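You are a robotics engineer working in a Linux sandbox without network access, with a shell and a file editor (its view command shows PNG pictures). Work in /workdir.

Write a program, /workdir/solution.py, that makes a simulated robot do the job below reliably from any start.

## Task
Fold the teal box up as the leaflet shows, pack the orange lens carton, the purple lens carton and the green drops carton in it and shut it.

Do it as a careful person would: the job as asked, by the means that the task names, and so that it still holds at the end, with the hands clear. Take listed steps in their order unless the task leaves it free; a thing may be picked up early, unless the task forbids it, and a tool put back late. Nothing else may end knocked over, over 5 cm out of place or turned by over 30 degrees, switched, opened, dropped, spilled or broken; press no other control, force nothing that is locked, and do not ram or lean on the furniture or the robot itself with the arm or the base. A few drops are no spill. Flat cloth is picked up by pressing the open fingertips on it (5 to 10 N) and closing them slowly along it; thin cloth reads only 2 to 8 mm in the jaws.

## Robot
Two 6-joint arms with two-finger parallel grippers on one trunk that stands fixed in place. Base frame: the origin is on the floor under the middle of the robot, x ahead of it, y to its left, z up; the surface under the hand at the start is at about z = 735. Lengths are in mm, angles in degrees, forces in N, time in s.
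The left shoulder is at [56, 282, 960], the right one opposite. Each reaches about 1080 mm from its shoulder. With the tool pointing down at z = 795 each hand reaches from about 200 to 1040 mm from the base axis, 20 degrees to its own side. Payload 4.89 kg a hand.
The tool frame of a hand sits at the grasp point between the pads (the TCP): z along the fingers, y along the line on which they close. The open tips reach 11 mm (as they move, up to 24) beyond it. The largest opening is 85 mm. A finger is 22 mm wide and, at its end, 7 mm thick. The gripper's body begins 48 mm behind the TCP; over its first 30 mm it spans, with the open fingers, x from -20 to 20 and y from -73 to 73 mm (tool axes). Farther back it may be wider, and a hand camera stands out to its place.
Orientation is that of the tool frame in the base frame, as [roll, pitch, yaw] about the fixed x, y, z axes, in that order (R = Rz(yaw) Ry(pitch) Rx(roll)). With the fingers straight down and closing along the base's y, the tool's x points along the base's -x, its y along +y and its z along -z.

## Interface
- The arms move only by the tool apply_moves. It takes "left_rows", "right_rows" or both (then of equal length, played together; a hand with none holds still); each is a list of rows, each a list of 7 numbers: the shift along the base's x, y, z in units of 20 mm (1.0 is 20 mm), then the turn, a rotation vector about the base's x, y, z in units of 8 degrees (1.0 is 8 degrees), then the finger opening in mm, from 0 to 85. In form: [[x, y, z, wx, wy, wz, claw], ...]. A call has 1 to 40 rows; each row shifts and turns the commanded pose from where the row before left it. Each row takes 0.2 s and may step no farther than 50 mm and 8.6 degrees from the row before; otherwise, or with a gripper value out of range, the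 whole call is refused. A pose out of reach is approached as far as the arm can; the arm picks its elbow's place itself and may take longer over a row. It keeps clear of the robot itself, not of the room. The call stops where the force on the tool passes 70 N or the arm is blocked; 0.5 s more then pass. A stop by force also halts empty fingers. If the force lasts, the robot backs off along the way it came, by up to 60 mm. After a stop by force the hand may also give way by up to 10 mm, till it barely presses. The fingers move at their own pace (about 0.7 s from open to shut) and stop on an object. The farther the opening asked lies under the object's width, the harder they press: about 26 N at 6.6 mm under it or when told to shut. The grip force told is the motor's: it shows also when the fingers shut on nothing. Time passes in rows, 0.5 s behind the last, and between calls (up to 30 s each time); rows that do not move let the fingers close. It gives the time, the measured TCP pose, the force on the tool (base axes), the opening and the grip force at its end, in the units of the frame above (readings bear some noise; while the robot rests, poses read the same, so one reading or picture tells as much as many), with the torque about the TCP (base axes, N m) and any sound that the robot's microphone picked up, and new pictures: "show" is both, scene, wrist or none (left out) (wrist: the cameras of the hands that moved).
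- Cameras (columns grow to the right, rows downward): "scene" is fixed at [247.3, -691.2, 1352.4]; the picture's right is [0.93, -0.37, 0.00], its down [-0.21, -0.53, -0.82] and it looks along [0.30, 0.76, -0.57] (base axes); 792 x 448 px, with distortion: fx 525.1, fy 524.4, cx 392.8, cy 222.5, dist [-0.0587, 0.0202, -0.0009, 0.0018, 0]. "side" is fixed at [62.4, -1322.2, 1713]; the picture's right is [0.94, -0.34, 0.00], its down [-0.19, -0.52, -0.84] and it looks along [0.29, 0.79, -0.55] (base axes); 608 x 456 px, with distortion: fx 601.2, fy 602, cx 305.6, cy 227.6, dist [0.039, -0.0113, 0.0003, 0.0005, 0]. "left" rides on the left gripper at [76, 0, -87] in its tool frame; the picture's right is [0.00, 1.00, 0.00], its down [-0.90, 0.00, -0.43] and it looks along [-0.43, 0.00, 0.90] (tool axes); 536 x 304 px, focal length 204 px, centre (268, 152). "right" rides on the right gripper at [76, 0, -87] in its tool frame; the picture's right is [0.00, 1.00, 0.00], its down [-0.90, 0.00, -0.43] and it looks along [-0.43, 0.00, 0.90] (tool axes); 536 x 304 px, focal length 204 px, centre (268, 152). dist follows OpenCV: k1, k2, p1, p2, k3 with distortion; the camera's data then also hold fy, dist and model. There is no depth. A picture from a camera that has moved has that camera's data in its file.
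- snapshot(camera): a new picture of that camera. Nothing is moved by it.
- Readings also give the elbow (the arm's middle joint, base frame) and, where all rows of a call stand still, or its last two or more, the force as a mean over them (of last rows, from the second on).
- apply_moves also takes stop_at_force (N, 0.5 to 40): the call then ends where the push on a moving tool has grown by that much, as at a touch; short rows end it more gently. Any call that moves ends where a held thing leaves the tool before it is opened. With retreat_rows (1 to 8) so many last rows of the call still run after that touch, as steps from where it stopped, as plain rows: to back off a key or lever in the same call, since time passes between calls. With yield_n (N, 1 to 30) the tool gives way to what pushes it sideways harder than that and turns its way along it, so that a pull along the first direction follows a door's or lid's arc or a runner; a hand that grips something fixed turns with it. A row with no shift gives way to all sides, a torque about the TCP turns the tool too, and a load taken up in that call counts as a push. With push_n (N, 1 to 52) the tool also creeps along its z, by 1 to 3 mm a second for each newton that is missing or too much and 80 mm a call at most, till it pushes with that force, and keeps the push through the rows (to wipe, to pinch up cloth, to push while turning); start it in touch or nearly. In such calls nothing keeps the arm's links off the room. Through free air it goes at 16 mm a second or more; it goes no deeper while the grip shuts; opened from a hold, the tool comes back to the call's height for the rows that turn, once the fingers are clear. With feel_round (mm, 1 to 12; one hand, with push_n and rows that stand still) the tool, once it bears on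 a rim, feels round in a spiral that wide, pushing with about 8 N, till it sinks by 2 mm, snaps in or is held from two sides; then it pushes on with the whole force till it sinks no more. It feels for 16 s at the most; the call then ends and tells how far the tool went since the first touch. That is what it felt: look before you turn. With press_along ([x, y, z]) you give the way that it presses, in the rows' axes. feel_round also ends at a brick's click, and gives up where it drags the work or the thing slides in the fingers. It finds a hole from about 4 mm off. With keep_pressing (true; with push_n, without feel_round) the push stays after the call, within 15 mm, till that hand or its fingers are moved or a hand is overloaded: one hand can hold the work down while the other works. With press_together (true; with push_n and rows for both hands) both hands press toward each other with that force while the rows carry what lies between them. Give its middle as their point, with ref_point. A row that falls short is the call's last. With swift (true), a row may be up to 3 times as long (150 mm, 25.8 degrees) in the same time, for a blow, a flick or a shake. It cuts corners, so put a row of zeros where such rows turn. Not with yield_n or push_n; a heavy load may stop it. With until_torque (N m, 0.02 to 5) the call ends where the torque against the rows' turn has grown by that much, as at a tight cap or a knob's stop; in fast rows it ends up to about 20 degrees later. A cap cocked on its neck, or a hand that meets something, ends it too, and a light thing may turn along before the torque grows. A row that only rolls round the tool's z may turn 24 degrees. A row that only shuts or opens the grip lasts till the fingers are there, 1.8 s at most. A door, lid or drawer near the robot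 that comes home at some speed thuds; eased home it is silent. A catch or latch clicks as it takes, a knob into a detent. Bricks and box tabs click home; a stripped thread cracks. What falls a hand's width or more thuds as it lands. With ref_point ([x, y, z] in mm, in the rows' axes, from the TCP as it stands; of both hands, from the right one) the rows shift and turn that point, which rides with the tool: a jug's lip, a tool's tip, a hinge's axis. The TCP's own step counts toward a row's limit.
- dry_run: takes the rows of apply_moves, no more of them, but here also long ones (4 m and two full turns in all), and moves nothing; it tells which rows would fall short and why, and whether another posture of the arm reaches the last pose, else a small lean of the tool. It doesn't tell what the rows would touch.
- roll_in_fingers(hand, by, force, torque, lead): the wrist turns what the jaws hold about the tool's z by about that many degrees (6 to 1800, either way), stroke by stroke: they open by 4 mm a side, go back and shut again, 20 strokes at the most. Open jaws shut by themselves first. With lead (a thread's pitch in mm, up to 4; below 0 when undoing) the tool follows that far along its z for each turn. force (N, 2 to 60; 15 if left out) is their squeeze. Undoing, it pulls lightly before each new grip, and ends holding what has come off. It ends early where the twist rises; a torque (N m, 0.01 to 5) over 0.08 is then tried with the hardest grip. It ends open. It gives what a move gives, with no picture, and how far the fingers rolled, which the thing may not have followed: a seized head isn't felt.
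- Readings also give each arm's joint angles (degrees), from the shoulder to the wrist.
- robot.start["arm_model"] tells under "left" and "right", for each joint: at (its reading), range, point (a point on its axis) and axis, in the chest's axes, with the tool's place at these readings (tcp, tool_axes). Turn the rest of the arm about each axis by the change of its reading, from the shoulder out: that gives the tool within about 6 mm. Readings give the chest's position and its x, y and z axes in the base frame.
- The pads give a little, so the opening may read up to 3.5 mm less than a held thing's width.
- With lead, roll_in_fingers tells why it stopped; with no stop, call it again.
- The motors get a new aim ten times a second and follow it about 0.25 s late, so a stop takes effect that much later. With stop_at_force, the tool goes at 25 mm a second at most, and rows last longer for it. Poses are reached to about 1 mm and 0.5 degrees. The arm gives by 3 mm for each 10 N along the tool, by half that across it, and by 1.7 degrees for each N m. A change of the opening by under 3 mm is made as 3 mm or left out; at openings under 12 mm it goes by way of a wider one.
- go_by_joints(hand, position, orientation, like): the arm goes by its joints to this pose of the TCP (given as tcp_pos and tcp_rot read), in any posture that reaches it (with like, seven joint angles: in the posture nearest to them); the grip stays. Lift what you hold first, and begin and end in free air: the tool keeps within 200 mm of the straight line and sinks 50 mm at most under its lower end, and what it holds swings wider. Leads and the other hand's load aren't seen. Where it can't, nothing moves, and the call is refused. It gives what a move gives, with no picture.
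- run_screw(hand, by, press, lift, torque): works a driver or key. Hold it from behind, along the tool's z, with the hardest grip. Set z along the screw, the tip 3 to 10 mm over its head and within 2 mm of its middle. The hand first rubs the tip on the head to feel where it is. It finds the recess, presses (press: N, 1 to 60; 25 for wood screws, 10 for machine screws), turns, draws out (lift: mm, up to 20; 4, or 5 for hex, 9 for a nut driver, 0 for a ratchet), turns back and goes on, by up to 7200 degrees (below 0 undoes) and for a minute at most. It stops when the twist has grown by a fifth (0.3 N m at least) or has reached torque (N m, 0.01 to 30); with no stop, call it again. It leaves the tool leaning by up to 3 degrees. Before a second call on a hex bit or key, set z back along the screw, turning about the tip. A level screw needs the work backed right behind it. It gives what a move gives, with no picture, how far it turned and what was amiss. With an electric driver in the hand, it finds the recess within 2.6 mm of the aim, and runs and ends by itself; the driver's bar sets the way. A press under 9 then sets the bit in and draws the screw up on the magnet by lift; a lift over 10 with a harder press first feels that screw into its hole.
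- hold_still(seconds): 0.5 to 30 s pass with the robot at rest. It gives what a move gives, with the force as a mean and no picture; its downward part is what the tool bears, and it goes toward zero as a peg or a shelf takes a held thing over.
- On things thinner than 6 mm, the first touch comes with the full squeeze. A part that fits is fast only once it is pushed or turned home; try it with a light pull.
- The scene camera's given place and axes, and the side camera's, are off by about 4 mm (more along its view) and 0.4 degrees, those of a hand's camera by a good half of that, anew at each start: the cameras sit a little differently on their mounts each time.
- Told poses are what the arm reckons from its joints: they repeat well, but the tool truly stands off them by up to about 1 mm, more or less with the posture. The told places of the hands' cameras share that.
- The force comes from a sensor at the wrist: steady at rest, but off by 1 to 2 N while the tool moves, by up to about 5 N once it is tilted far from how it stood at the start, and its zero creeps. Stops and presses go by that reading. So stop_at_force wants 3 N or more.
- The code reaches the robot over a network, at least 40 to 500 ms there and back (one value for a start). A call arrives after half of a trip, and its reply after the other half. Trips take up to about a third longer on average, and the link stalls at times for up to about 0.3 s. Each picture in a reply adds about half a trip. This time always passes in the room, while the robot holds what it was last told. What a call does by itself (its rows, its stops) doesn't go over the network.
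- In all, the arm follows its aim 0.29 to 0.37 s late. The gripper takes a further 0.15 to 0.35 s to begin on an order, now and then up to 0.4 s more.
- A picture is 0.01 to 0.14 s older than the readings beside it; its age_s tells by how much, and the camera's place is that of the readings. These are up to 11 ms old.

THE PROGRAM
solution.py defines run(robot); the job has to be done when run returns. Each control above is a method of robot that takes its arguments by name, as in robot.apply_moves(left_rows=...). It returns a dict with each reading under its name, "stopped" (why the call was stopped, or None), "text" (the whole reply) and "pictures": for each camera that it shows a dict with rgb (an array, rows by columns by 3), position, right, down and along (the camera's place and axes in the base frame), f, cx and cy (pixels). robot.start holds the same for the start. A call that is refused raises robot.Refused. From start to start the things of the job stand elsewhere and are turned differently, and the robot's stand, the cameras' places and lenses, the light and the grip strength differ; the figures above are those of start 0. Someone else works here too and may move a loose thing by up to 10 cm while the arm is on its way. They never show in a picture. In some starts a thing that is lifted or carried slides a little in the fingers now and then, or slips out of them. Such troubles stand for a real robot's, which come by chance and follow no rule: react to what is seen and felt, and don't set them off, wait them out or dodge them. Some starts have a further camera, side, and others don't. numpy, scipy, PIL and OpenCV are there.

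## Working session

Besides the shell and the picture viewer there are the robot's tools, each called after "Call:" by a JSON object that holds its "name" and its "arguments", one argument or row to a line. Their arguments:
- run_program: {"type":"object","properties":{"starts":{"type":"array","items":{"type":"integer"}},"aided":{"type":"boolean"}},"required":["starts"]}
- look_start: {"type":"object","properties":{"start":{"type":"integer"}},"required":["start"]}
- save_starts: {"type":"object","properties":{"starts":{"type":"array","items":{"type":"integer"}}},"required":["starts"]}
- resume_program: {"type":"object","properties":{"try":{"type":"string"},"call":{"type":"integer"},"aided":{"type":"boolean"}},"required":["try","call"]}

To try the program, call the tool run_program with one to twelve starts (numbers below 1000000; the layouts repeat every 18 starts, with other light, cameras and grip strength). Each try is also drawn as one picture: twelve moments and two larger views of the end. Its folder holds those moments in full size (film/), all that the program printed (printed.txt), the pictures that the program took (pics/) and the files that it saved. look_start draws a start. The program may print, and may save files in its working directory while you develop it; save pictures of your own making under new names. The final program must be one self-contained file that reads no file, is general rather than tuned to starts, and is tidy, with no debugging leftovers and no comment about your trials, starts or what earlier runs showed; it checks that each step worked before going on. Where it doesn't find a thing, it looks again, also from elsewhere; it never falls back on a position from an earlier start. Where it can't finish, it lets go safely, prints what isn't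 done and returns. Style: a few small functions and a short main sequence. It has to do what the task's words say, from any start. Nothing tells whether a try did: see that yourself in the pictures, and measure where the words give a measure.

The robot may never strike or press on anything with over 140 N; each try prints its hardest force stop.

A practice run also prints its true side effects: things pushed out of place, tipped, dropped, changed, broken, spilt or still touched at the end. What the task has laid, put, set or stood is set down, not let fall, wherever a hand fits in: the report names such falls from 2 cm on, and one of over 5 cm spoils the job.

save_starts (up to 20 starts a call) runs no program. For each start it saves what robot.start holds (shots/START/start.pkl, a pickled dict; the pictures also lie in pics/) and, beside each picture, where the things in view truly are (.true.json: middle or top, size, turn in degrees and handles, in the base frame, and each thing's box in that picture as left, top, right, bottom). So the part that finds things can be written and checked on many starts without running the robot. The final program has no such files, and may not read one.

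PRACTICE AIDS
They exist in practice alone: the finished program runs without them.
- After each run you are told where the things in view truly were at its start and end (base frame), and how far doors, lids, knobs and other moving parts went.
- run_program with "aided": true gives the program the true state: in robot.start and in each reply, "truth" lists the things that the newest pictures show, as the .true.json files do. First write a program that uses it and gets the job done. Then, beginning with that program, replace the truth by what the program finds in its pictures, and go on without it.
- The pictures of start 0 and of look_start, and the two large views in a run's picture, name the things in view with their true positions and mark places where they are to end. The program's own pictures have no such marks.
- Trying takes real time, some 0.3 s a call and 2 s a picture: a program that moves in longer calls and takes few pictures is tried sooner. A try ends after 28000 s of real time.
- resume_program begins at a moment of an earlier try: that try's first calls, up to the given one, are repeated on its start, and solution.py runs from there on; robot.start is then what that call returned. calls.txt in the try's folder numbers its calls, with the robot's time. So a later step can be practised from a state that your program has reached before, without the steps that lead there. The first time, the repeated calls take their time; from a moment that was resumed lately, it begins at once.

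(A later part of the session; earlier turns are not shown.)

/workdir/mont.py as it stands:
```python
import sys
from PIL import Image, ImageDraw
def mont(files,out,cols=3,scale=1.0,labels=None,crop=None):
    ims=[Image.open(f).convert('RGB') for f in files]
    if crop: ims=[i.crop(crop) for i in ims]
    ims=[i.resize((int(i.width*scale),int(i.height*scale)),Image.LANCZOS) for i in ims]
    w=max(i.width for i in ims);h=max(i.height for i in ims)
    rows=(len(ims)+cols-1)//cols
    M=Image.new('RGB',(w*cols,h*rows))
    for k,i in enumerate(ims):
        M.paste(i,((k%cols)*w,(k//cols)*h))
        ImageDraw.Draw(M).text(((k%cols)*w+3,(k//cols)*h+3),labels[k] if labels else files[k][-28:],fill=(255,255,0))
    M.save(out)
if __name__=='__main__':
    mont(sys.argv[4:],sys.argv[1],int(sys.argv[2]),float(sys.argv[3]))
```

Call:
{"name": "run_program", "arguments": {
  "starts": [2],
  "aided": true
}}

```text
start 2: the program ran to its end; ended at 21 s after 12 calls; force stops 0; side effects: none; picture: runs/002_start2/film.png
truly, at the start (base frame, mm): teal box middle [452.0, 145.0, 736.0], turned 1.0 degrees; orange lens carton middle [559.0, -322.0, 744.0], turned 42.0 degrees; teal box inside top [452.0, 146.0, 738.0], turned 1.0 degrees; purple lens carton middle [389.0, -286.0, 744.0], turned -69.0 degrees; green drops carton middle [567.0, -116.0, 744.0], turned -111.0 degrees; teal box right side middle [556.0, 146.0, 736.0], turned to -0.0 degrees (shut 90.0, open 0.0); teal box right back ear middle [554.0, 253.0, 736.0], turned to 0.0 degrees (shut 90.0, open 0.0); teal box back wall middle [451.0, 253.0, 736.0], turned to -0.0 degrees (shut 90.0, open 0.0); teal box right front ear middle [557.0, 38.0, 736.0], turned to -0.0 degrees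 (shut 90.0, open 0.0); teal box right lid wing middle [543.0, 360.0, 736.0], turned to 0.0 degrees (shut 90.0, open 0.0); box leaflet middle [813.0, 43.0, 868.0], turned -85.0 degrees; teal box front wall middle [454.0, 36.0, 736.0], turned to -0.0 degrees (shut 90.0, open 0.0); teal box lid middle [450.0, 356.0, 736.0], turned to 0.0 degrees (shut 90.0, open 0.0); teal box wall top middle [454.0, 6.0, 736.0], turned to -0.0 degrees (shut 90.0, open 0.0); teal box left side middle [349.0, 144.0, 736.0], turned to -0.0 degrees (shut 90.0, open 0.0); teal box left back ear middle [348.0, 251.0, 736.0], turned to 0.0 degrees (shut 90.0, open 0.0)
truly, at the end (base frame, mm): teal box middle [452.0, 145.0, 736.0], turned 1.0 degrees; orange lens carton middle [559.0, -322.0, 744.0], turned 42.0 degrees; teal box inside top [452.0, 146.0, 738.0], turned 1.0 degrees; purple lens carton middle [389.0, -286.0, 744.0], turned -69.0 degrees; green drops carton middle [567.0, -116.0, 744.0], turned -111.0 degrees; box leaflet middle [813.0, 43.0, 868.0], turned -85.0 degrees; teal box right side middle [556.0, 146.0, 736.0], turned to -0.0 degrees (shut 90.0, open 0.0); teal box right back ear middle [554.0, 253.0, 736.0], turned to 0.0 degrees (shut 90.0, open 0.0); teal box right front ear middle [557.0, 38.0, 736.0], turned to -0.0 degrees (shut 90.0, open 0.0); teal box right lid wing middle [543.0, 360.0, 736.0], turned to 0.0 degrees (shut 90.0, open 0.0); teal box back wall middle [451.0, 253.0, 736.0], turned to -0.0 degrees (shut 90.0, open 0.0); teal box front wall middle [454.0, 36.0, 736.0], turned to -0.0 degrees (shut 90.0, open 0.0); teal box wall top middle [454.0, 6.0, 736.0], turned to -0.0 degrees (shut 90.0, open 0.0); teal box inner wall middle [454.0,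 -23.0, 736.0], turned to -0.0 degrees (shut 90.0, open 0.0); teal box lid middle [450.0, 356.0, 736.0], turned to 0.0 degrees (shut 90.0, open 0.0); teal box left side middle [349.0, 144.0, 736.0], turned to -0.0 degrees (shut 90.0, open 0.0)
truly, parts that move: teal box right side turns from 90 (shut) to 0 (open) degrees: -0 at the start, -0 to -0 on the way, -0 at the end; teal box right back ear turns from 90 (shut) to 0 (open) degrees: 0 at the start, 0 to 0 on the way, 0 at the end; teal box back wall turns from 90 (shut) to 0 (open) degrees: -0 at the start, -0 to -0 on the way, -0 at the end; teal box right front ear turns from 90 (shut) to 0 (open) degrees: -0 at the start, -0 to -0 on the way, -0 at the end; teal box right lid wing turns from 90 (shut) to 0 (open) degrees: 0 at the start, 0 to 0 on the way, 0 at the end; teal box front wall turns from 90 (shut) to 0 (open) degrees: -0 at the start, -0 to -0 on the way, -0 at the end; teal box lid turns from 90 (shut) to 0 (open) degrees: 0 at the start, 0 to 0 on the way, 0 at the end; teal box wall top turns from 90 (shut) to 0 (open) degrees: -0 at the start, -0 to -0 on the way, -0 at the end
 [451.0, 279.0, 736.0], 'now': 0.0, 'shut_open': [90.0, 0.0]}, {'name': 'teal box wall top', 'centre': [454.0, 6.0, 736.0], 'moves': 'turns', 'axis': [-1.0, -0.01, 0.0], 'pivot': [454.0, 10.0, 736.0], 'now': -0.0, 'shut_open': [90.0, 0.0]}, {'name': 'teal box left side', 'centre': [349.0, 144.0, 736.0], 'moves': 'turns', 'axis': [-0.01, 1.0, 0.0], 'pivot': [376.0, 144.0, 736.0], 'now': -0.0, 'shut_open': [90.0, 0.0]}, {'name': 'teal box left back ear', 'centre': [348.0, 251.0, 736.0], 'handles': [[359.0, 274.0, 736.0]], 'moves': 'turns', 'axis': [1.0, 0.01, 0.0], 'pivot': [348.0, 222.0, 736.0], 'now': 0.0, 'shut_open':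 [90.0, 0.0]}]
left [483. 145. 939.] [481.9, 144.9, 938.8] None [14.6, 18.0, 0.0, 96.9, 90.3, 83.8, 13.3]
left [483.  30. 819.] [482.6, 30.6, 818.1] None [24.7, 33.9, 0.0, 93.2, 103.6, 79.7, 22.6]
left [483. 200. 819.] [482.5, 200.3, 819.4] None [8.9, 24.4, 0.0, 108.5, 107.9, 85.8, 8.1]
left [483. 380. 819.] [482.3, 380.3, 819.3] None [-10.6, 19.9, 0.0, 115.6, 110.5, 94.2, -9.6]
left [ 500.  200. 1050.] [499.5, 199.7, 1050.1] None [10.8, -1.1, 0.0, 104.7, 103.6, 90.1, 10.8]
left [692.  43. 972.] [691.8, 43.2, 972.0] None [24.9, 27.6, 0.0, 96.5, 156.2, 103.9, 20.6]
left [772. 160. 992.] [772.2, 160.3, 992.5] None [12.0, 27.6, 0.0, 93.5, 155.6, 96.6, 9.8]
left [772.  43. 992.] [772.0, 44.1, 992.0] None [21.9, 34.0, 0.0, 82.7, 149.9, 102.2, 18.2]
left [782. -70. 992.] [782.5, -69.4, 992.9] None [29.8, 43.8, 0.0, 65.2, 140.2, 106.6, 25.2]
left [732. -70. 892.] [732.0, -70.1, 891.9] None [31.9, 45.2, 0.0, 79.1, 155.0, 107.6, 27.0]
left [722.  43. 892.] [722.2, 42.7, 892.5] None [23.7, 37.0, 0.0, 95.3, 165.2, 103.1, 19.7]
left [712. 160. 892.] [712.4, 160.1, 892.5] None [13.3, 30.5, 0.0, 107.8, 172.7, 97.3, 10.9]
t: 20.7
left_tcp_pos: [712.4, 160.1, 892.5]
left_tcp_rot: [-179.7, 35.1, 180.0]
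left_wrist_force: [-1.9, -1.2, -1.7]
left_moment: [0.15, -0.38, 0.1]
left_opening: 85.2
left_grasp_force: 0.1
left_joint angles: [13.3, 30.5, 0.0, 107.8, 172.7, 97.3, 10.9]
left_elbow: [267.9, 364.1, 1325.9]
right_tcp_pos: [617.6, -404.8, 1067.2]
right_tcp_rot: [180.0, -0.1, 180.0]
right_wrist_force: [-0.4, -0.2, -0.1]
right_moment: [0.04, -0.05, 0.01]
right_opening: 85.2
right_grasp_force: 0.1
right_joint angles: [-12.3, 7.7, 0.0, 92.9, 100.5, 90.0, -12.3]
right_elbow: [117.0, -424.9, 1381.0]
left joints allow a turn about the tool's z of: [180.0, -160.0]
chest position: [0.1, -0.1, 960.2]
chest axes: [[1.0, 0.0001, 0.0], [-0.0001, 1.0, 0.0], [0.0, 0.0, 1.0]]
```

```bash
cd /workdir; ls -R runs/002_start2 | head -80; head -c 1500 runs/002_start2/printed.txt; cat runs/002_start2/calls.txt | cut -c1-200
```

```text
runs/002_start2:
calls.txt
film
film.png
pics
printed.txt
solution.py

runs/002_start2/film:
00_0s.png
01_0s.png
02_7s.png
03_7s.png
04_7s.png
05_13s.png
06_13s.png
07_18s.png
08_18s.png
09_18s.png
10_21s.png
11_21s.png

runs/002_start2/pics:
000_left.json
000_left.png
000_right.json
000_right.png
000_scene.json
000_scene.png
000_side.json
000_side.png
001_left.json
001_left.png
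002_left.json
002_left.png
003_left.json
003_left.png
004_left.json
004_left.png
007_left.json
007_left.png
008_left.json
008_left.png
010_left.json
010_left.png
011_left.json
011_left.png
012_left.json
012_left.png
014_left.json
014_left.png
015_left.json
015_left.png
/workdir/runs/002_start2 ['.link', 'solution.py', 'printed.txt', 'pics'] solution.py
[{'name': 'teal box', 'centre': [452.0, 145.0, 736.0], 'size': [153.0, 163.0, 3.0], 'yaw': 1.0, 'tilt': 0, 'foot_top_z': [735.0, 738.0]}, {'name': 'orange lens carton', 'centre': [559.0, -322.0, 744.0], 'size': [92.0, 44.0, 19.0], 'yaw': 42.0, 'tilt': 0, 'foot_top_z': [735.0, 754.0]}, {'name': 'teal box inside', 'top': [452.0, 146.0, 738.0], 'size': [126.0, 126.0], 'yaw': 1.0}, {'name': 'purple lens carton', 'centre': [389.0, -286.0, 744.0], 'size': [92.0, 44.0, 19.0], 'yaw': -69.0, 'tilt': 0, 'foot_top_z': [735.0, 754.0]}, {'name': 'green drops carton', 'centre': [567.0, -116.0, 744.0], 'size': [84.0, 36.0, 18.0], 'yaw': -111.0, 'tilt': 0, 'foot_top_z': [735.0, 753.0]}, {'name': 'teal box right side', 'centre': [556.0, 146.0, 736.0], 'moves': 'turns', 'axis': [0.01, -1.0, 0.0], 'pivot': [529.0, 145.0, 736.0], 'now': -0.0, 'shut_open': [90.0, 0.0]}, {'name': 'teal box right back ear', 'centre': [554.0, 253.0, 736.0], 'handles': [[550.0, 276.0, 736.0]], 'moves': 'turns', 'axis': [1.0, 0.01, 0.0], 'pivot': [555.0, 224.0, 736.0], 'now': 0.0, 'shut_open': [90.0, 0.0]}, {'name': 'teal box back wall', 'centre': [451.0, 253.0, 736.0], 'moves': 'turns', 'axis': [1.0, 0.01, 0.0], 'pivot': [452.0, 226.0, 736.0], 'now': -0.0, 'shut_open': [90.0, 0.0]}, {'name': 'teal box right front ear', 'centre': [557.0, 38.0, 736.0], 'handles': [[553.0, 15.0, 736.0]], 'moves': 'turns', 'axis': [-1.0, -0.01, 0.0], 'pi1 1.6 s apply_moves
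2 3.3 s apply_moves
3 5.0 s apply_moves
4 6.7 s apply_moves
5 8.9 s apply_moves
6 11.1 s apply_moves
7 12.6 s apply_moves
8 14.7 s apply_moves
9 16.0 s apply_moves
10 18.1 s apply_moves
11 19.4 s apply_moves
12 20.7 s apply_moves
```

```bash
cd /workdir; python3 - <<'E'
from PIL import Image
import glob
from mont import mont
fs=sorted(glob.glob('runs/002_start2/pics/*_left.png'))[1:]
o=[]
for f in fs:
    n='v/r_'+f.split('/')[-1]; Image.open(f).rotate(180).save(n); o.append(n)
mont(o[:4],'v/a.png',2,1.8); mont(o[4:8],'v/b.png',2,1.8); mont(o[8:],'v/c.png',2,1.8)
E
```

```text
(no output)
```

View /workdir/v/a.png

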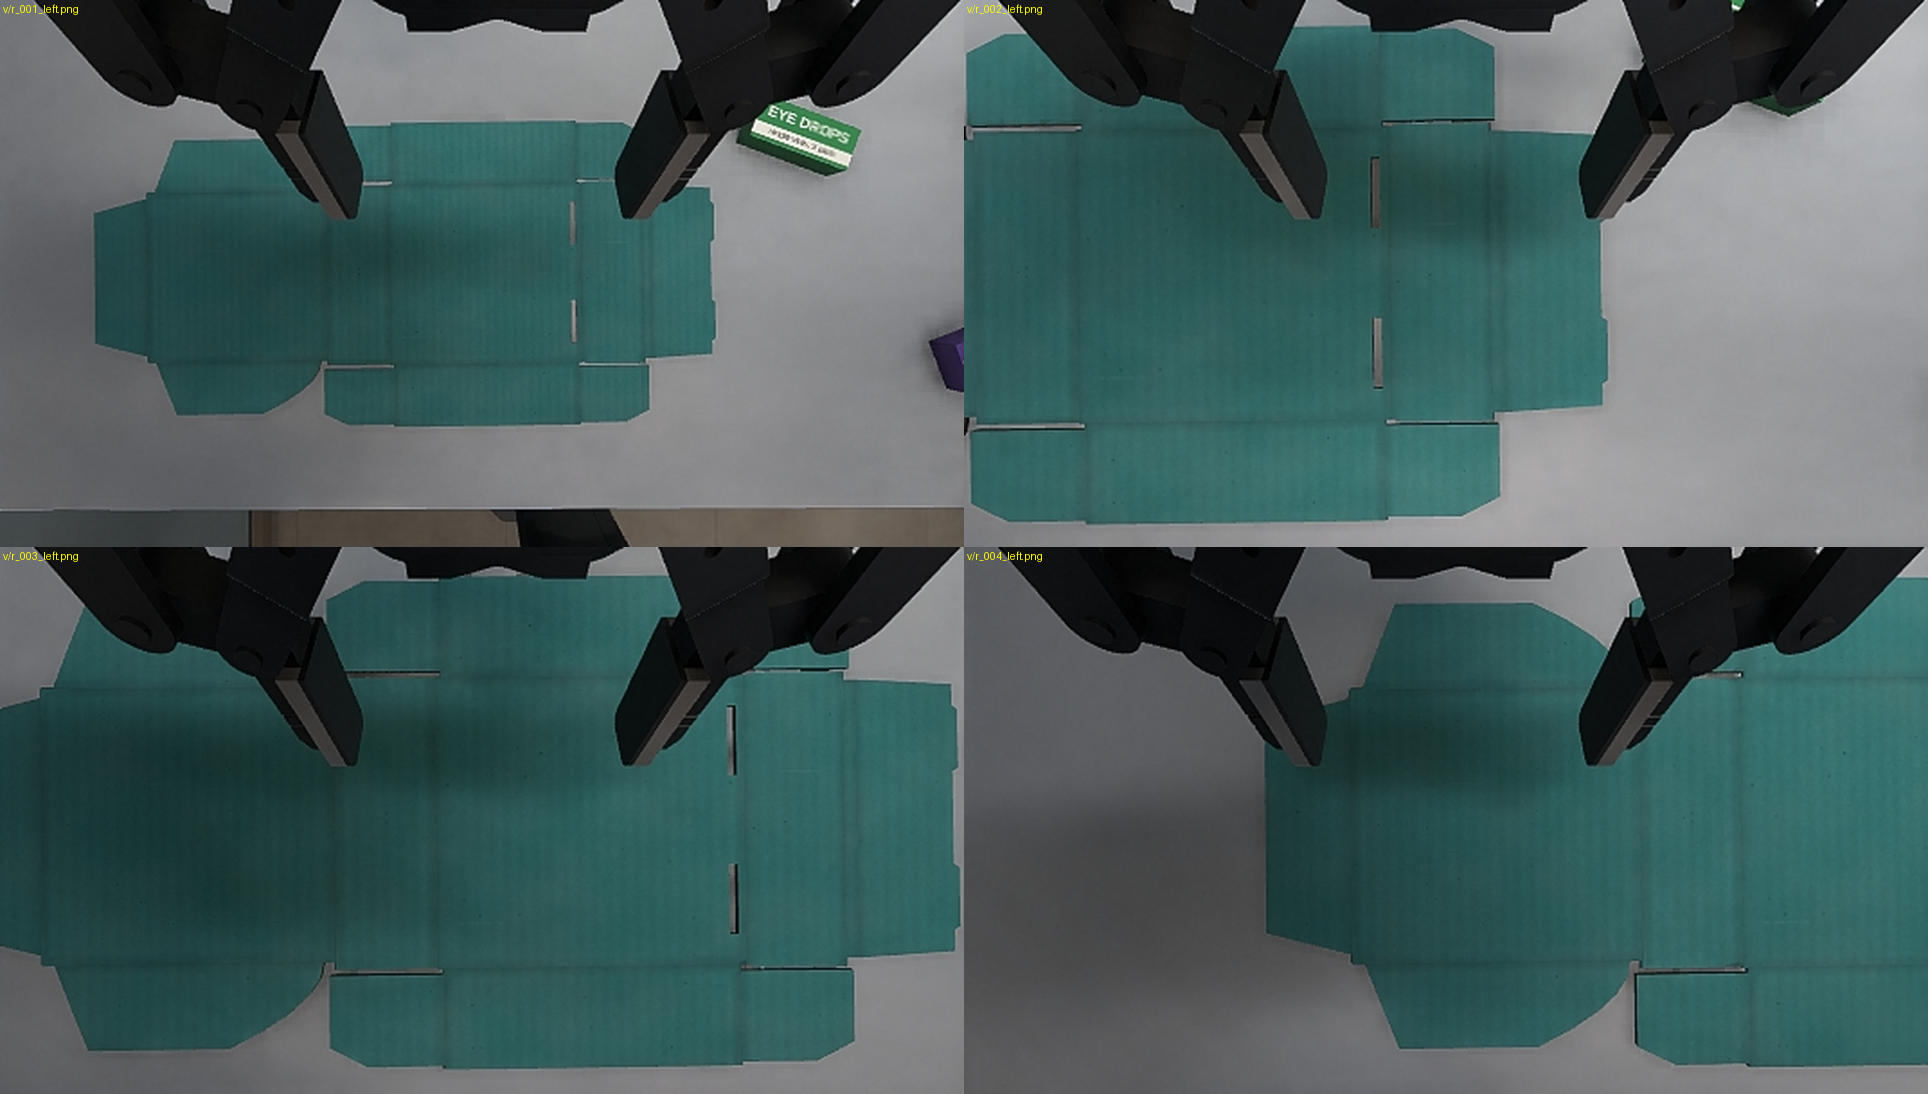

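View /workdir/v/b.png

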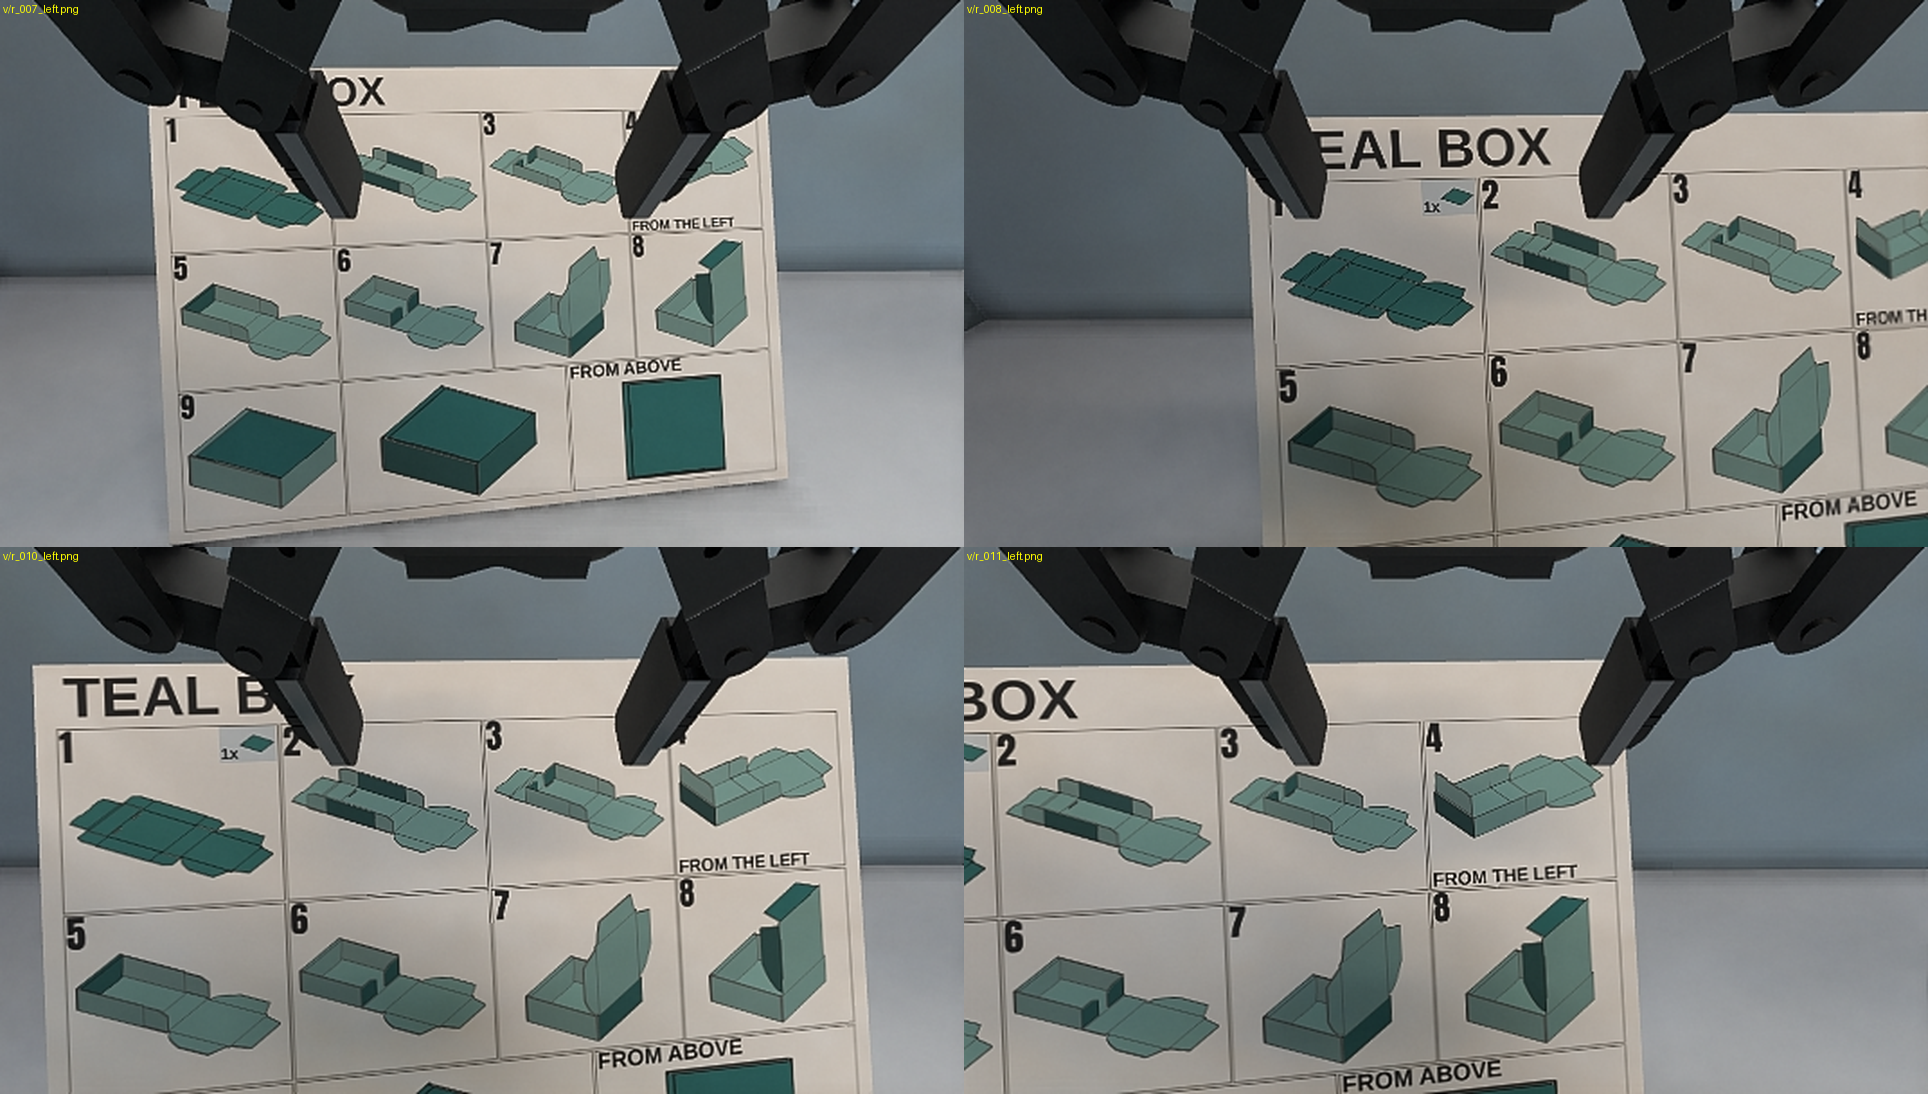

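View /workdir/v/c.png

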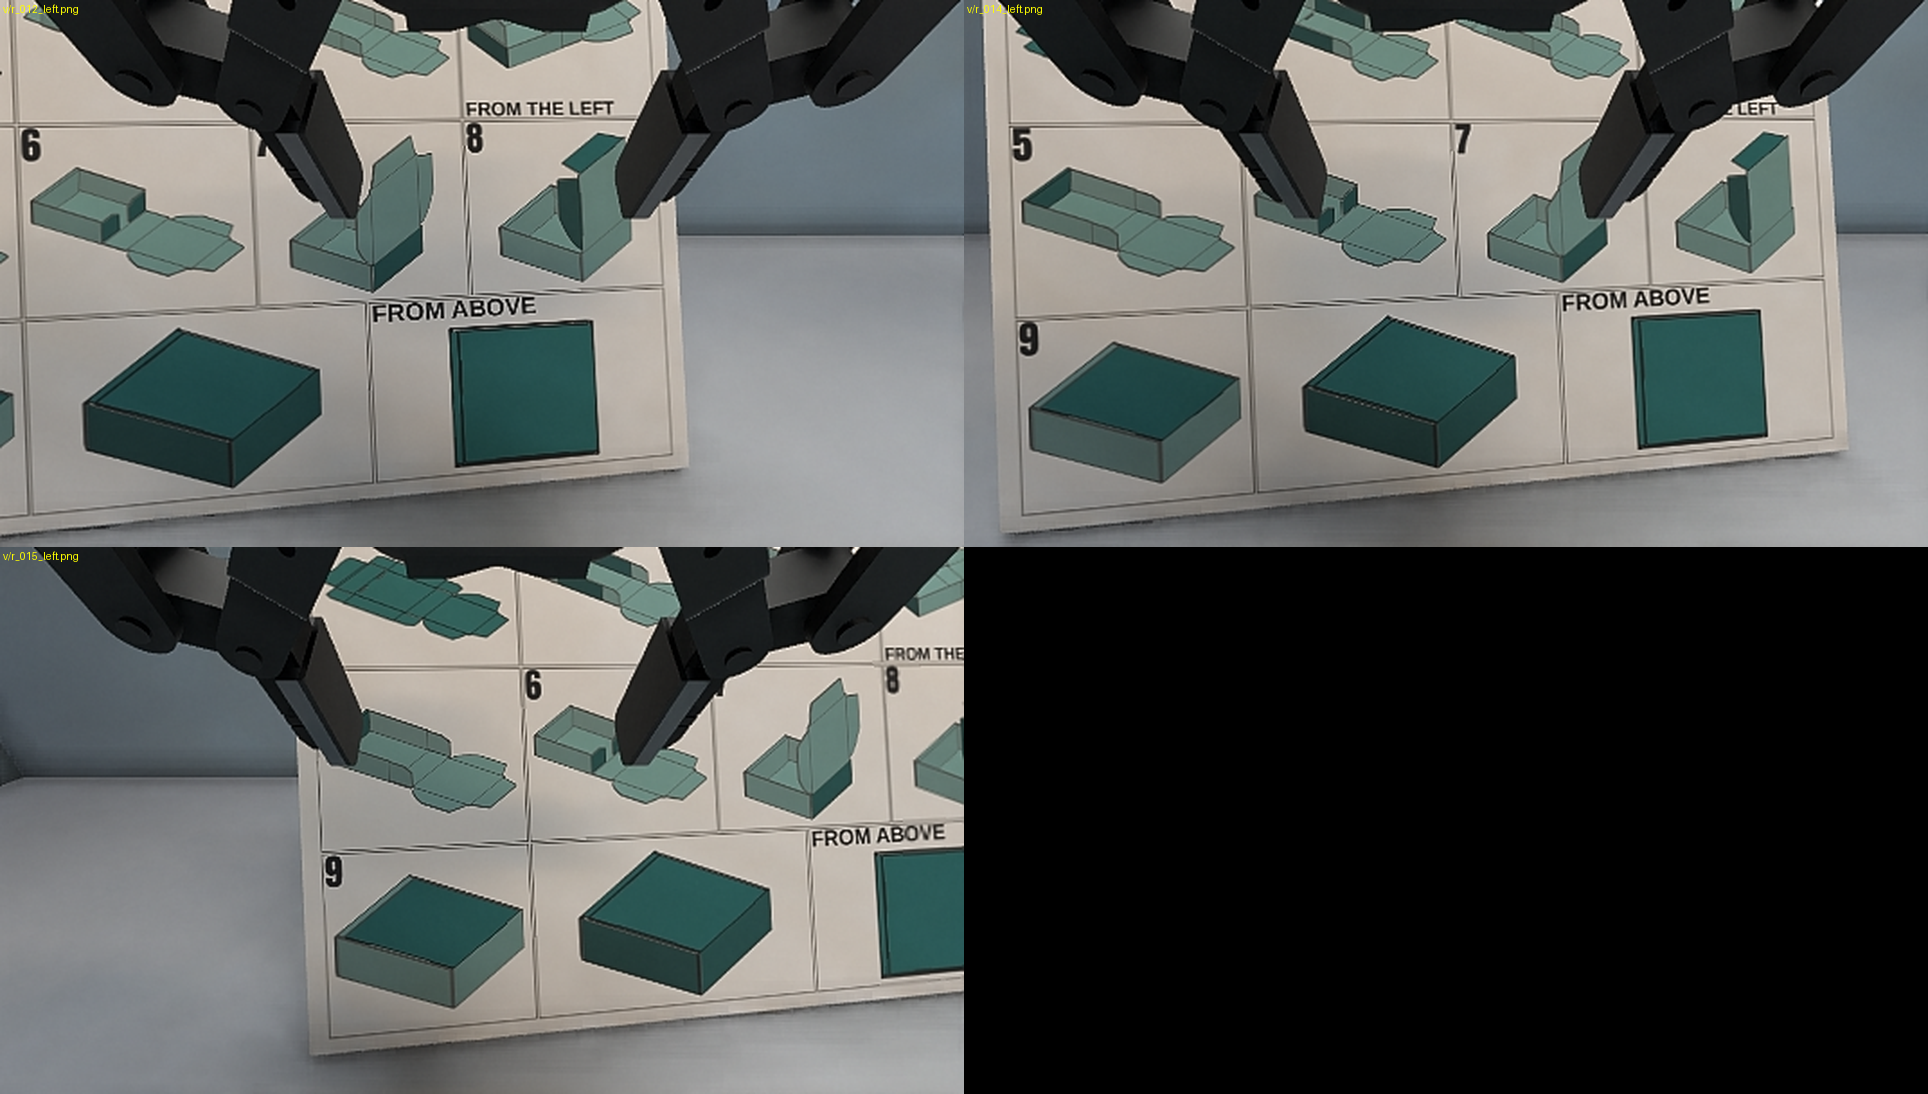

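```bash
cd /workdir; cat > tl.py <<'E'
import json,numpy as np,cv2
from PIL import Image
def load(f):
    c=json.load(open(f[:-4]+'.json'))
    for k in('position','right','down','along'): c[k]=np.array(c[k],float)
    c['rgb']=np.array(Image.open(f).convert('RGB')); return c
def proj(c,P):
    d=np.asarray(P,float)-c['position']; z=d@c['along']; x=d@c['right']/z; y=d@c['down']/z
    if 'dist' in c:
        k1,k2,p1,p2,k3=c['dist']; r2=x*x+y*y; s=1+k1*r2+k2*r2**2+k3*r2**3
        x,y=x*s+2*p1*x*y+p2*(r2+2*x*x),y*s+p1*(r2+2*y*y)+2*p2*x*y
    return np.stack([c['f']*x+c['cx'],c.get('fy',c['f'])*y+c['cy']],-1)
E
python3 - <<'E'
from tl import *
S=3.5
vs=np.arange(-215,345,1/S);us=np.arange(-140,140,1/S)
V,U=np.meshgrid(vs,us)
a=np.radians(0.7)
P=np.stack([452.4+U*np.cos(a)-V*np.sin(a),144.8+U*np.sin(a)+V*np.cos(a),U*0+738],-1)
outs=[]
for n in ['002','003','004']:
    c=load(f'runs/002_start2/pics/{n}_left.png');q=proj(c,P).astype(np.float32)-.5
    outs.append(cv2.remap(c['rgb'],q[...,0],q[...,1],cv2.INTER_CUBIC))
o=outs[1].copy(); o[:,vs<-20]=outs[0][:,vs<-20]; o[:,vs>170]=outs[2][:,vs>170]
o=np.clip(o*1.6,0,255).astype(np.uint8)
for v in range(-200,341,20):
    x=int((v+215)*S);cv2.line(o,(x,0),(x,o.shape[0]),(255,255,0),1) if v%100==0 else cv2.line(o,(x,0),(x,15),(255,255,0),1); cv2.putText(o,str(v),(x,28),0,.45,(255,255,0))
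for u in range(-120,121,20):
    y=int((u+140)*S);cv2.line(o,(0,y),(20,y),(255,255,0),1); cv2.putText(o,str(u),(20,y),0,.45,(255,255,0))
Image.fromarray(o).save('v/a.png')
# averaged pivots in box frame over starts
import glob,collections
D=collections.defaultdict(list)
for s in range(18):
    T={}
    for f in glob.glob(f'shots/{s}/pics/*.true.json'):
        for t in json.load(open(f))['things']: T[t['name']]=t
    b=T['teal box'];c=np.array(b['centre'])
    if 'teal box lid flap' in T: d=np.array(T['teal box lid flap']['centre'])-c
    elif 'teal box lid' in T: d=np.array(T['teal box lid']['centre'])-c
    a=np.arctan2(-d[0],d[1]);R=np.array([[np.cos(a),np.sin(a)],[-np.sin(a),np.cos(a)]])
    for n,t in T.items():
        if 'pivot' in t: D[n].append(np.r_[R@(np.array(t['pivot'])-c)[:2],R@(np.array(t['centre'])-c)[:2],R@np.array(t['axis'][:2]),R@(np.array(t['handles'][0])-c)[:2] if 'handles' in t else [0,0]])
np.set_printoptions(suppress=True)
for n,l in D.items(): print(n,len(l),np.mean(l,0).round(1))
E
```

```text
teal box lid 16 [  0.1 134.4  -0.1 211.1   1.   -0.    0.    0. ]
teal box back wall 18 [ -7.6  77.2 -10.3 102.4   0.9   0.1   0.    0. ]
teal box right lid wing 16 [ 45.3 206.   64.2 211.1   0.1  -0.9  78.3 224.7]
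teal box right back ear 18 [ 90.7  83.7  87.3 111.    0.9   0.1  81.4 132.4]
teal box left lid wing 11 [ -71.8  211.5  -92.4  214.7    0.     1.  -108.8  227.1]
teal box lid flap 10 [  0.1 287.7  -0.  309.5   1.   -0.    0.2 324.6]
teal box left back ear 14 [-104.4   68.  -105.6   96.     1.     0.1  -97.   118.4]
teal box right side 18 [72.3  7.1 97.6  9.5  0.1 -0.9  0.   0. ]
teal box left side 14 [-73.2  -5.2 -98.7  -6.9  -0.1   1.    0.    0. ]
teal box front wall 11 [ 12.5 -74.5  16.6 -98.9  -0.9  -0.2   0.    0. ]
teal box right front ear 13 [ 106.1  -59.2  109.2  -86.3   -0.9   -0.1  108.2 -107.9]
teal box wall top 11 [  20.7 -122.8   21.1 -126.3   -0.9   -0.2    0.     0. ]
teal box inner wall 11 [  21.5 -129.    25.7 -153.    -0.9   -0.2   28.2 -169.5]
teal box left front ear 5 [ -57.3  -98.3  -46.6 -121.6   -0.8   -0.3  -30.4 -136.3]
```

View /workdir/v/a.png

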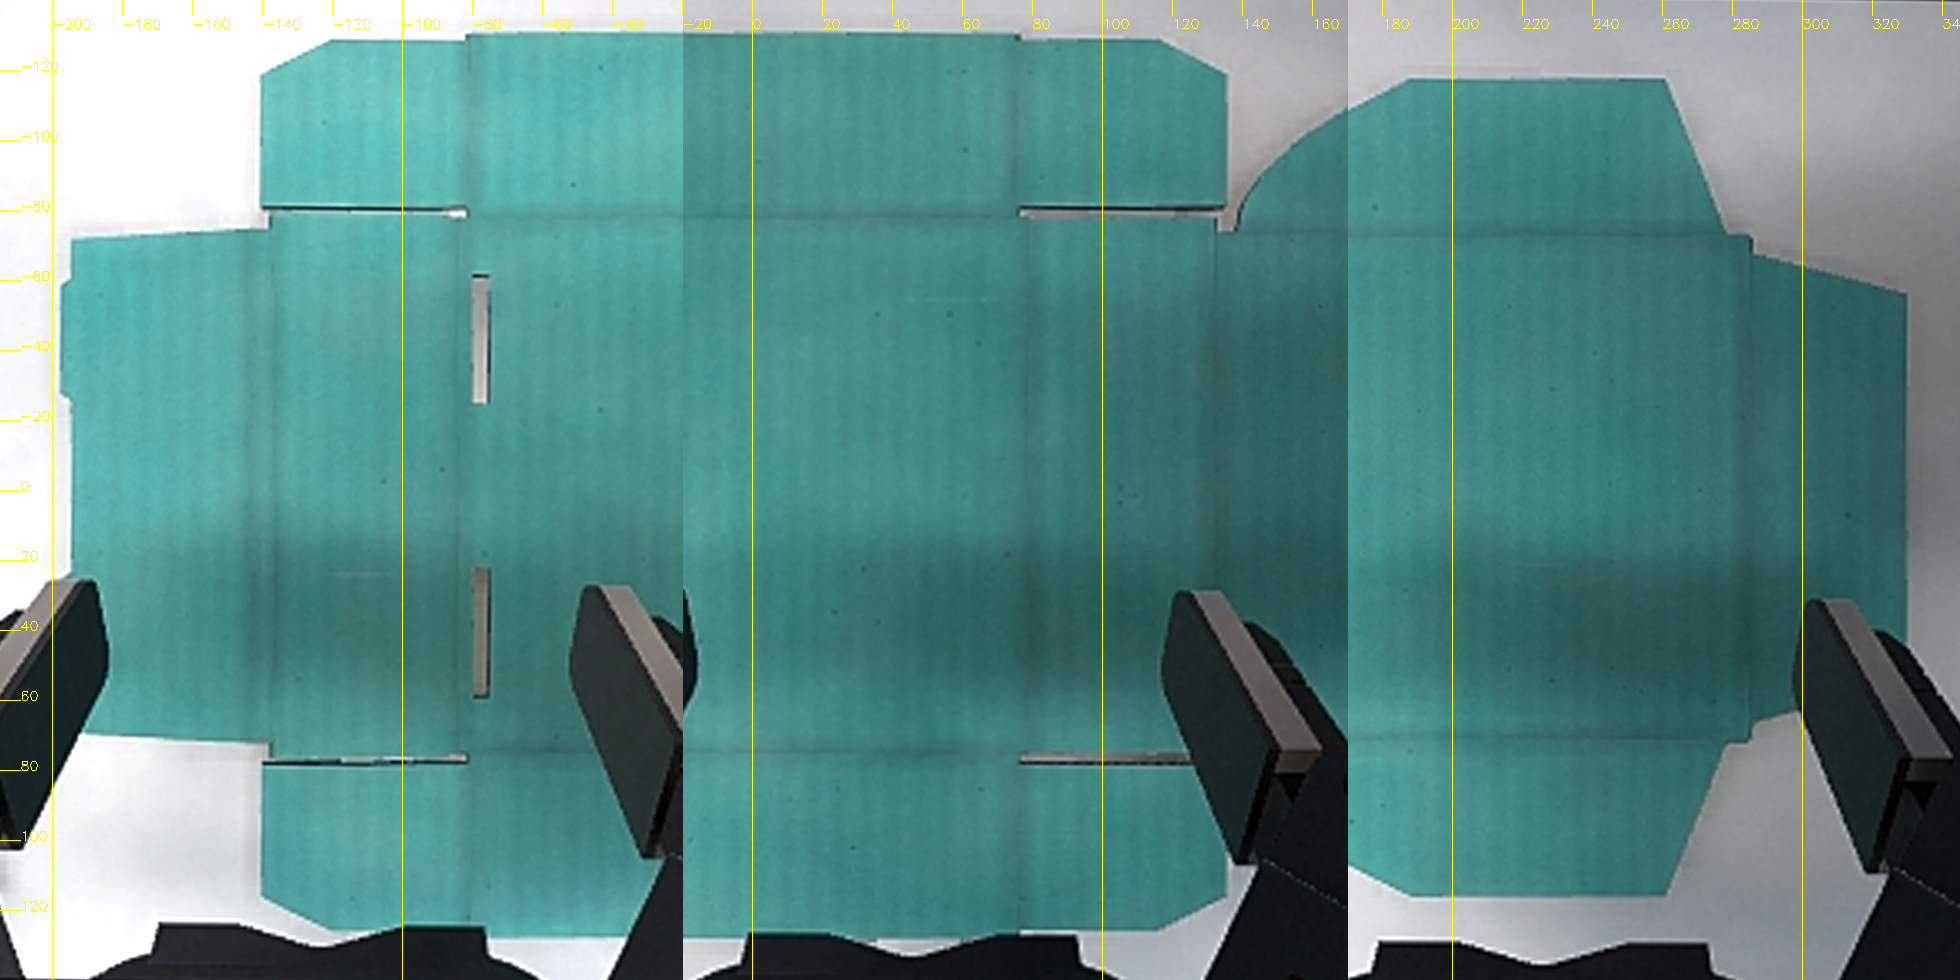

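```bash
cd /workdir; cat > dev.py <<'E'
import numpy as np, os, sys
from scipy.spatial.transform import Rotation as Rot
np.set_printoptions(suppress=True,precision=1,linewidth=200)
H=('left','right')
LOG=open('log.txt','w')
def log(*a): print(*a,file=LOG,flush=True)
def unit(v): v=np.array(v,float); return v/np.linalg.norm(v)
def frame(z,x):
    z=unit(z);x=np.array(x,float);x=unit(x-z*(x@z))
    return np.c_[x,np.cross(z,x),z]
def rot(ax,deg): return Rot.from_rotvec(unit(ax)*np.radians(deg)).as_matrix()
def reach(g): return 24.3-57.15*(1-np.cos(np.arcsin((g/2-5.6)/57.15)))
def cs(a): a=np.radians(a); return np.cos(a),np.sin(a)
class Arms:
    def __init__(s, robot):
        s.robot=robot; s.r=robot.start; s.p={};s.R={};s.g={};s.n=0
        for h in H: s.sync(h); s.g[h]=float(np.clip(round(s.r[h+'_opening']),0,85))
        s.O=np.zeros(3);s.B=np.eye(3);s.T={}
    def meas(s,h): return np.array(s.r[h+'_tcp_pos'],float),Rot.from_euler('xyz',s.r[h+'_tcp_rot'],degrees=True).as_matrix()
    def sync(s,h): s.p[h],s.R[h]=s.meas(h)
    def setbox(s,c,yaw): s.O=np.array([c[0],c[1],735.]);s.B=rot([0,0,1],yaw)
    def pose(s,pt,R,g=0,off=(0,0,0)):
        "pt, R in box frame; off is relative to the tip centre, in tool axes"
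        R=s.B@R; return (s.O+s.B@np.array(pt,float)-R@(np.array(off,float)+[0,0,reach(g)]),R,g)
    def tip(s,h):
        p,R=s.meas(h); return s.B.T@(p+R[:,2]*reach(s.r[h+'_opening'])-s.O)
    def F(s,h): return s.B.T@np.array(s.r[h+'_wrist_force'])
    def rows(s,h,poses,step,turn):
        p,R=s.p[h],s.R[h];out=[]
        for q,Q,g in poses:
            d=q-p;w=Rot.from_matrix(Q@R.T).as_rotvec(degrees=True)
            n=int(max(1,np.ceil(np.linalg.norm(d)/step-1e-6),np.ceil(np.linalg.norm(w)/turn-1e-6)))
            out+=[[float(x) for x in list(d/n/20)+list(w/n/8)+[g]]]*n; p,R=q,Q
        return out
    def go(s,left=None,right=None,step=40,turn=8,tag='',**kw):
        P={h:(v if isinstance(v,list) else [v]) for h,v in zip(H,(left,right)) if v is not None}
        rows={h:s.rows(h,v,step,turn) for h,v in P.items()}
        n=max(len(v) for v in rows.values())
        for h in rows: rows[h]+=[[0]*6+[rows[h][-1][6]]]*(n-len(rows[h]))
        for i in range(0,n,40):
            s.r=s.robot.apply_moves(**{h+'_rows':v[i:i+40] for h,v in rows.items()},**kw); s.n+=1
            if s.r['stopped']: break
        for h in P:
            s.p[h],s.R[h],s.g[h]=P[h][-1]
            if s.r['stopped']: s.sync(h)
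        extra=[l for l in s.r['text'].split('\n') if not l.startswith(('left_','right_','chest','t:','left joints','right joints')) and 'picture' not in l]
        log(s.n,tag,' | '.join(f"{h[0]} {s.tip(h)} F{s.F(h)} g{s.r[h+'_opening']:.1f} e{np.linalg.norm(s.meas(h)[0]-s.p[h]):.1f}" for h in H),s.r['stopped'] or '',*extra)
        return s.r
    def rel(s,h,d,g=None): return (s.p[h]+s.B@np.array(d,float),s.R[h],s.g[h] if g is None else g)
    def look(s,cam='scene',tag=''):
        r=s.robot.snapshot(camera=cam); s.n+=1; s.last=r
        T={t['name'].replace('teal box ',''):t for t in r.get('truth',[])}; s.T.update(T)
        ab=lambda n:''.join(w[0] for w in n.split()).upper() if n!='lid' else 'LID'
        b=T.get('teal box')
        log(s.n,'LOOK',tag,(b['centre'],b['yaw'],b['tilt']) if b else None,' '.join(f"{ab(n)}={t['now']:.0f}" for n,t in sorted(T.items()) if 'now' in t))
        return T
E
cat > solution.py <<'E'
import sys; sys.path.insert(0,'/workdir')
from dev import *
def run(robot):
    A=Arms(robot); A.setbox([452.4,144.8],0.7)
    c,s=cs(35)
    RL=frame([0,-s,-c],[-1,0,0])
    RR=frame([0,0,-1],[0,-1,0])
    A.go(left=A.pose([0,30,120],RL),right=A.pose([140,-200,150],RR))
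    A.go(left=A.pose([0,30,15],RL),right=A.pose([145,-40,60],RR))
    A.go(left=A.pose([0,30,-5],RL),stop_at_force=5,step=2); log(A.r['text'])
    A.go(left=A.rel('left',[0,0,-3]))
    A.go(right=A.pose([145,-40,10],RR))
    A.go(right=A.pose([145,-40,-5],RR),stop_at_force=3,step=1)
    z=A.tip('right')[2]
    A.go(right=A.pose([145,-40,z+1],RR))
    A.go(right=A.pose([125,-40,z+1],RR),stop_at_force=3,step=1,show='both')
    u=A.tip('right')[0]-0.5
    A.look()
    L=52.5
    for a0,a1 in((0,10),(10,20),(20,40),(40,60),(60,90)):
        A.go(right=[A.pose([u-L+L*cs(a)[0],-40,z+1+L*cs(a)[1]*0.85],RR) for a in np.arange(a0+2.5,a1+1,2.5)])
        A.look()
    A.go(right=A.rel('right',[70,0,0]),step=10)
    A.look()
    robot.hold_still(seconds=10);A.n+=1
    A.look()
E
```

```text
(no output)
```

Call:
{"name": "run_program", "arguments": {
  "starts": [2],
  "aided": true
}}

```text
start 2: the program ran to its end; ended at 40 s after 23 calls; force stops 0; side effects: parcel is still touched; picture: runs/003_start2/film.png
truly, at the start (base frame, mm): teal box middle [452.0, 145.0, 736.0], turned 1.0 degrees; orange lens carton middle [559.0, -322.0, 744.0], turned 42.0 degrees; teal box inside top [452.0, 146.0, 738.0], turned 1.0 degrees; purple lens carton middle [389.0, -286.0, 744.0], turned -69.0 degrees; green drops carton middle [567.0, -116.0, 744.0], turned -111.0 degrees; teal box right side middle [556.0, 146.0, 736.0], turned to -0.0 degrees (shut 90.0, open 0.0); teal box right back ear middle [554.0, 253.0, 736.0], turned to 0.0 degrees (shut 90.0, open 0.0); teal box back wall middle [451.0, 253.0, 736.0], turned to -0.0 degrees (shut 90.0, open 0.0); teal box right front ear middle [557.0, 38.0, 736.0], turned to -0.0 degrees (shut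 90.0, open 0.0); teal box right lid wing middle [543.0, 360.0, 736.0], turned to 0.0 degrees (shut 90.0, open 0.0); box leaflet middle [813.0, 43.0, 868.0], turned -85.0 degrees; teal box front wall middle [454.0, 36.0, 736.0], turned to -0.0 degrees (shut 90.0, open 0.0); teal box lid middle [450.0, 356.0, 736.0], turned to 0.0 degrees (shut 90.0, open 0.0); teal box wall top middle [454.0, 6.0, 736.0], turned to -0.0 degrees (shut 90.0, open 0.0); teal box left side middle [349.0, 144.0, 736.0], turned to -0.0 degrees (shut 90.0, open 0.0); teal box left back ear middle [348.0, 251.0, 736.0], turned to 0.0 degrees (shut 90.0, open 0.0)
truly, at the end (base frame, mm): teal box middle [452.0, 145.0, 736.0], turned 1.0 degrees; orange lens carton middle [559.0, -322.0, 744.0], turned 42.0 degrees; teal box inside top [452.0, 146.0, 738.0], turned 1.0 degrees; purple lens carton middle [389.0, -286.0, 744.0], turned -69.0 degrees; green drops carton middle [567.0, -116.0, 744.0], turned -111.0 degrees; teal box back wall middle [451.0, 253.0, 736.0], turned to 0.0 degrees (shut 90.0, open 0.0); teal box right side middle [556.0, 146.0, 736.0], turned to 0.0 degrees (shut 90.0, open 0.0); teal box right front ear middle [557.0, 38.0, 737.0], turned to 0.0 degrees (shut 90.0, open 0.0); teal box left side middle [349.0, 144.0, 737.0], turned to 0.0 degrees (shut 90.0, open 0.0); teal box left back ear middle [348.0, 251.0, 737.0], turned to 0.0 degrees (shut 90.0, open 0.0); teal box right back ear middle [554.0, 253.0, 737.0], turned to 0.0 degrees (shut 90.0, open 0.0); teal box front wall middle [454.0, 36.0, 737.0], turned to 0.0 degrees (shut 90.0, open 0.0); teal box lid middle [450.0, 356.0, 736.0], turned to -0.0 degrees (shut 90.0, open 0.0); teal box wall top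 middle [454.0, 7.0, 737.0], turned to -0.0 degrees (shut 90.0, open 0.0); teal box left front ear middle [351.0, 36.0, 737.0], turned to -0.0 degrees (shut 90.0, open 0.0); teal box left lid wing middle [358.0, 358.0, 736.0], turned to 0.0 degrees (shut 90.0, open 0.0)
truly, parts that move: teal box right side turns from 90 (shut) to 0 (open) degrees: -0 at the start, -0 to -0 on the way, 0 at the end; teal box right back ear turns from 90 (shut) to 0 (open) degrees: 0 at the start, 0 to 0 on the way, 0 at the end; teal box back wall turns from 90 (shut) to 0 (open) degrees: -0 at the start, -0 to -0 on the way, 0 at the end; teal box right front ear turns from 90 (shut) to 0 (open) degrees: -0 at the start, -0 to -0 on the way, 0 at the end; teal box right lid wing turns from 90 (shut) to 0 (open) degrees: 0 at the start, 0 to 0 on the way, 0 at the end; teal box front wall turns from 90 (shut) to 0 (open) degrees: -0 at the start, -0 to -0 on the way, 0 at the end; teal box lid turns from 90 (shut) to 0 (open) degrees: 0 at the start, 0 to 0 on the way, -0 at the end; teal box wall top turns from 90 (shut) to 0 (open) degrees: -0 at the start, -0 to -0 on the way, -0 at the end
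```

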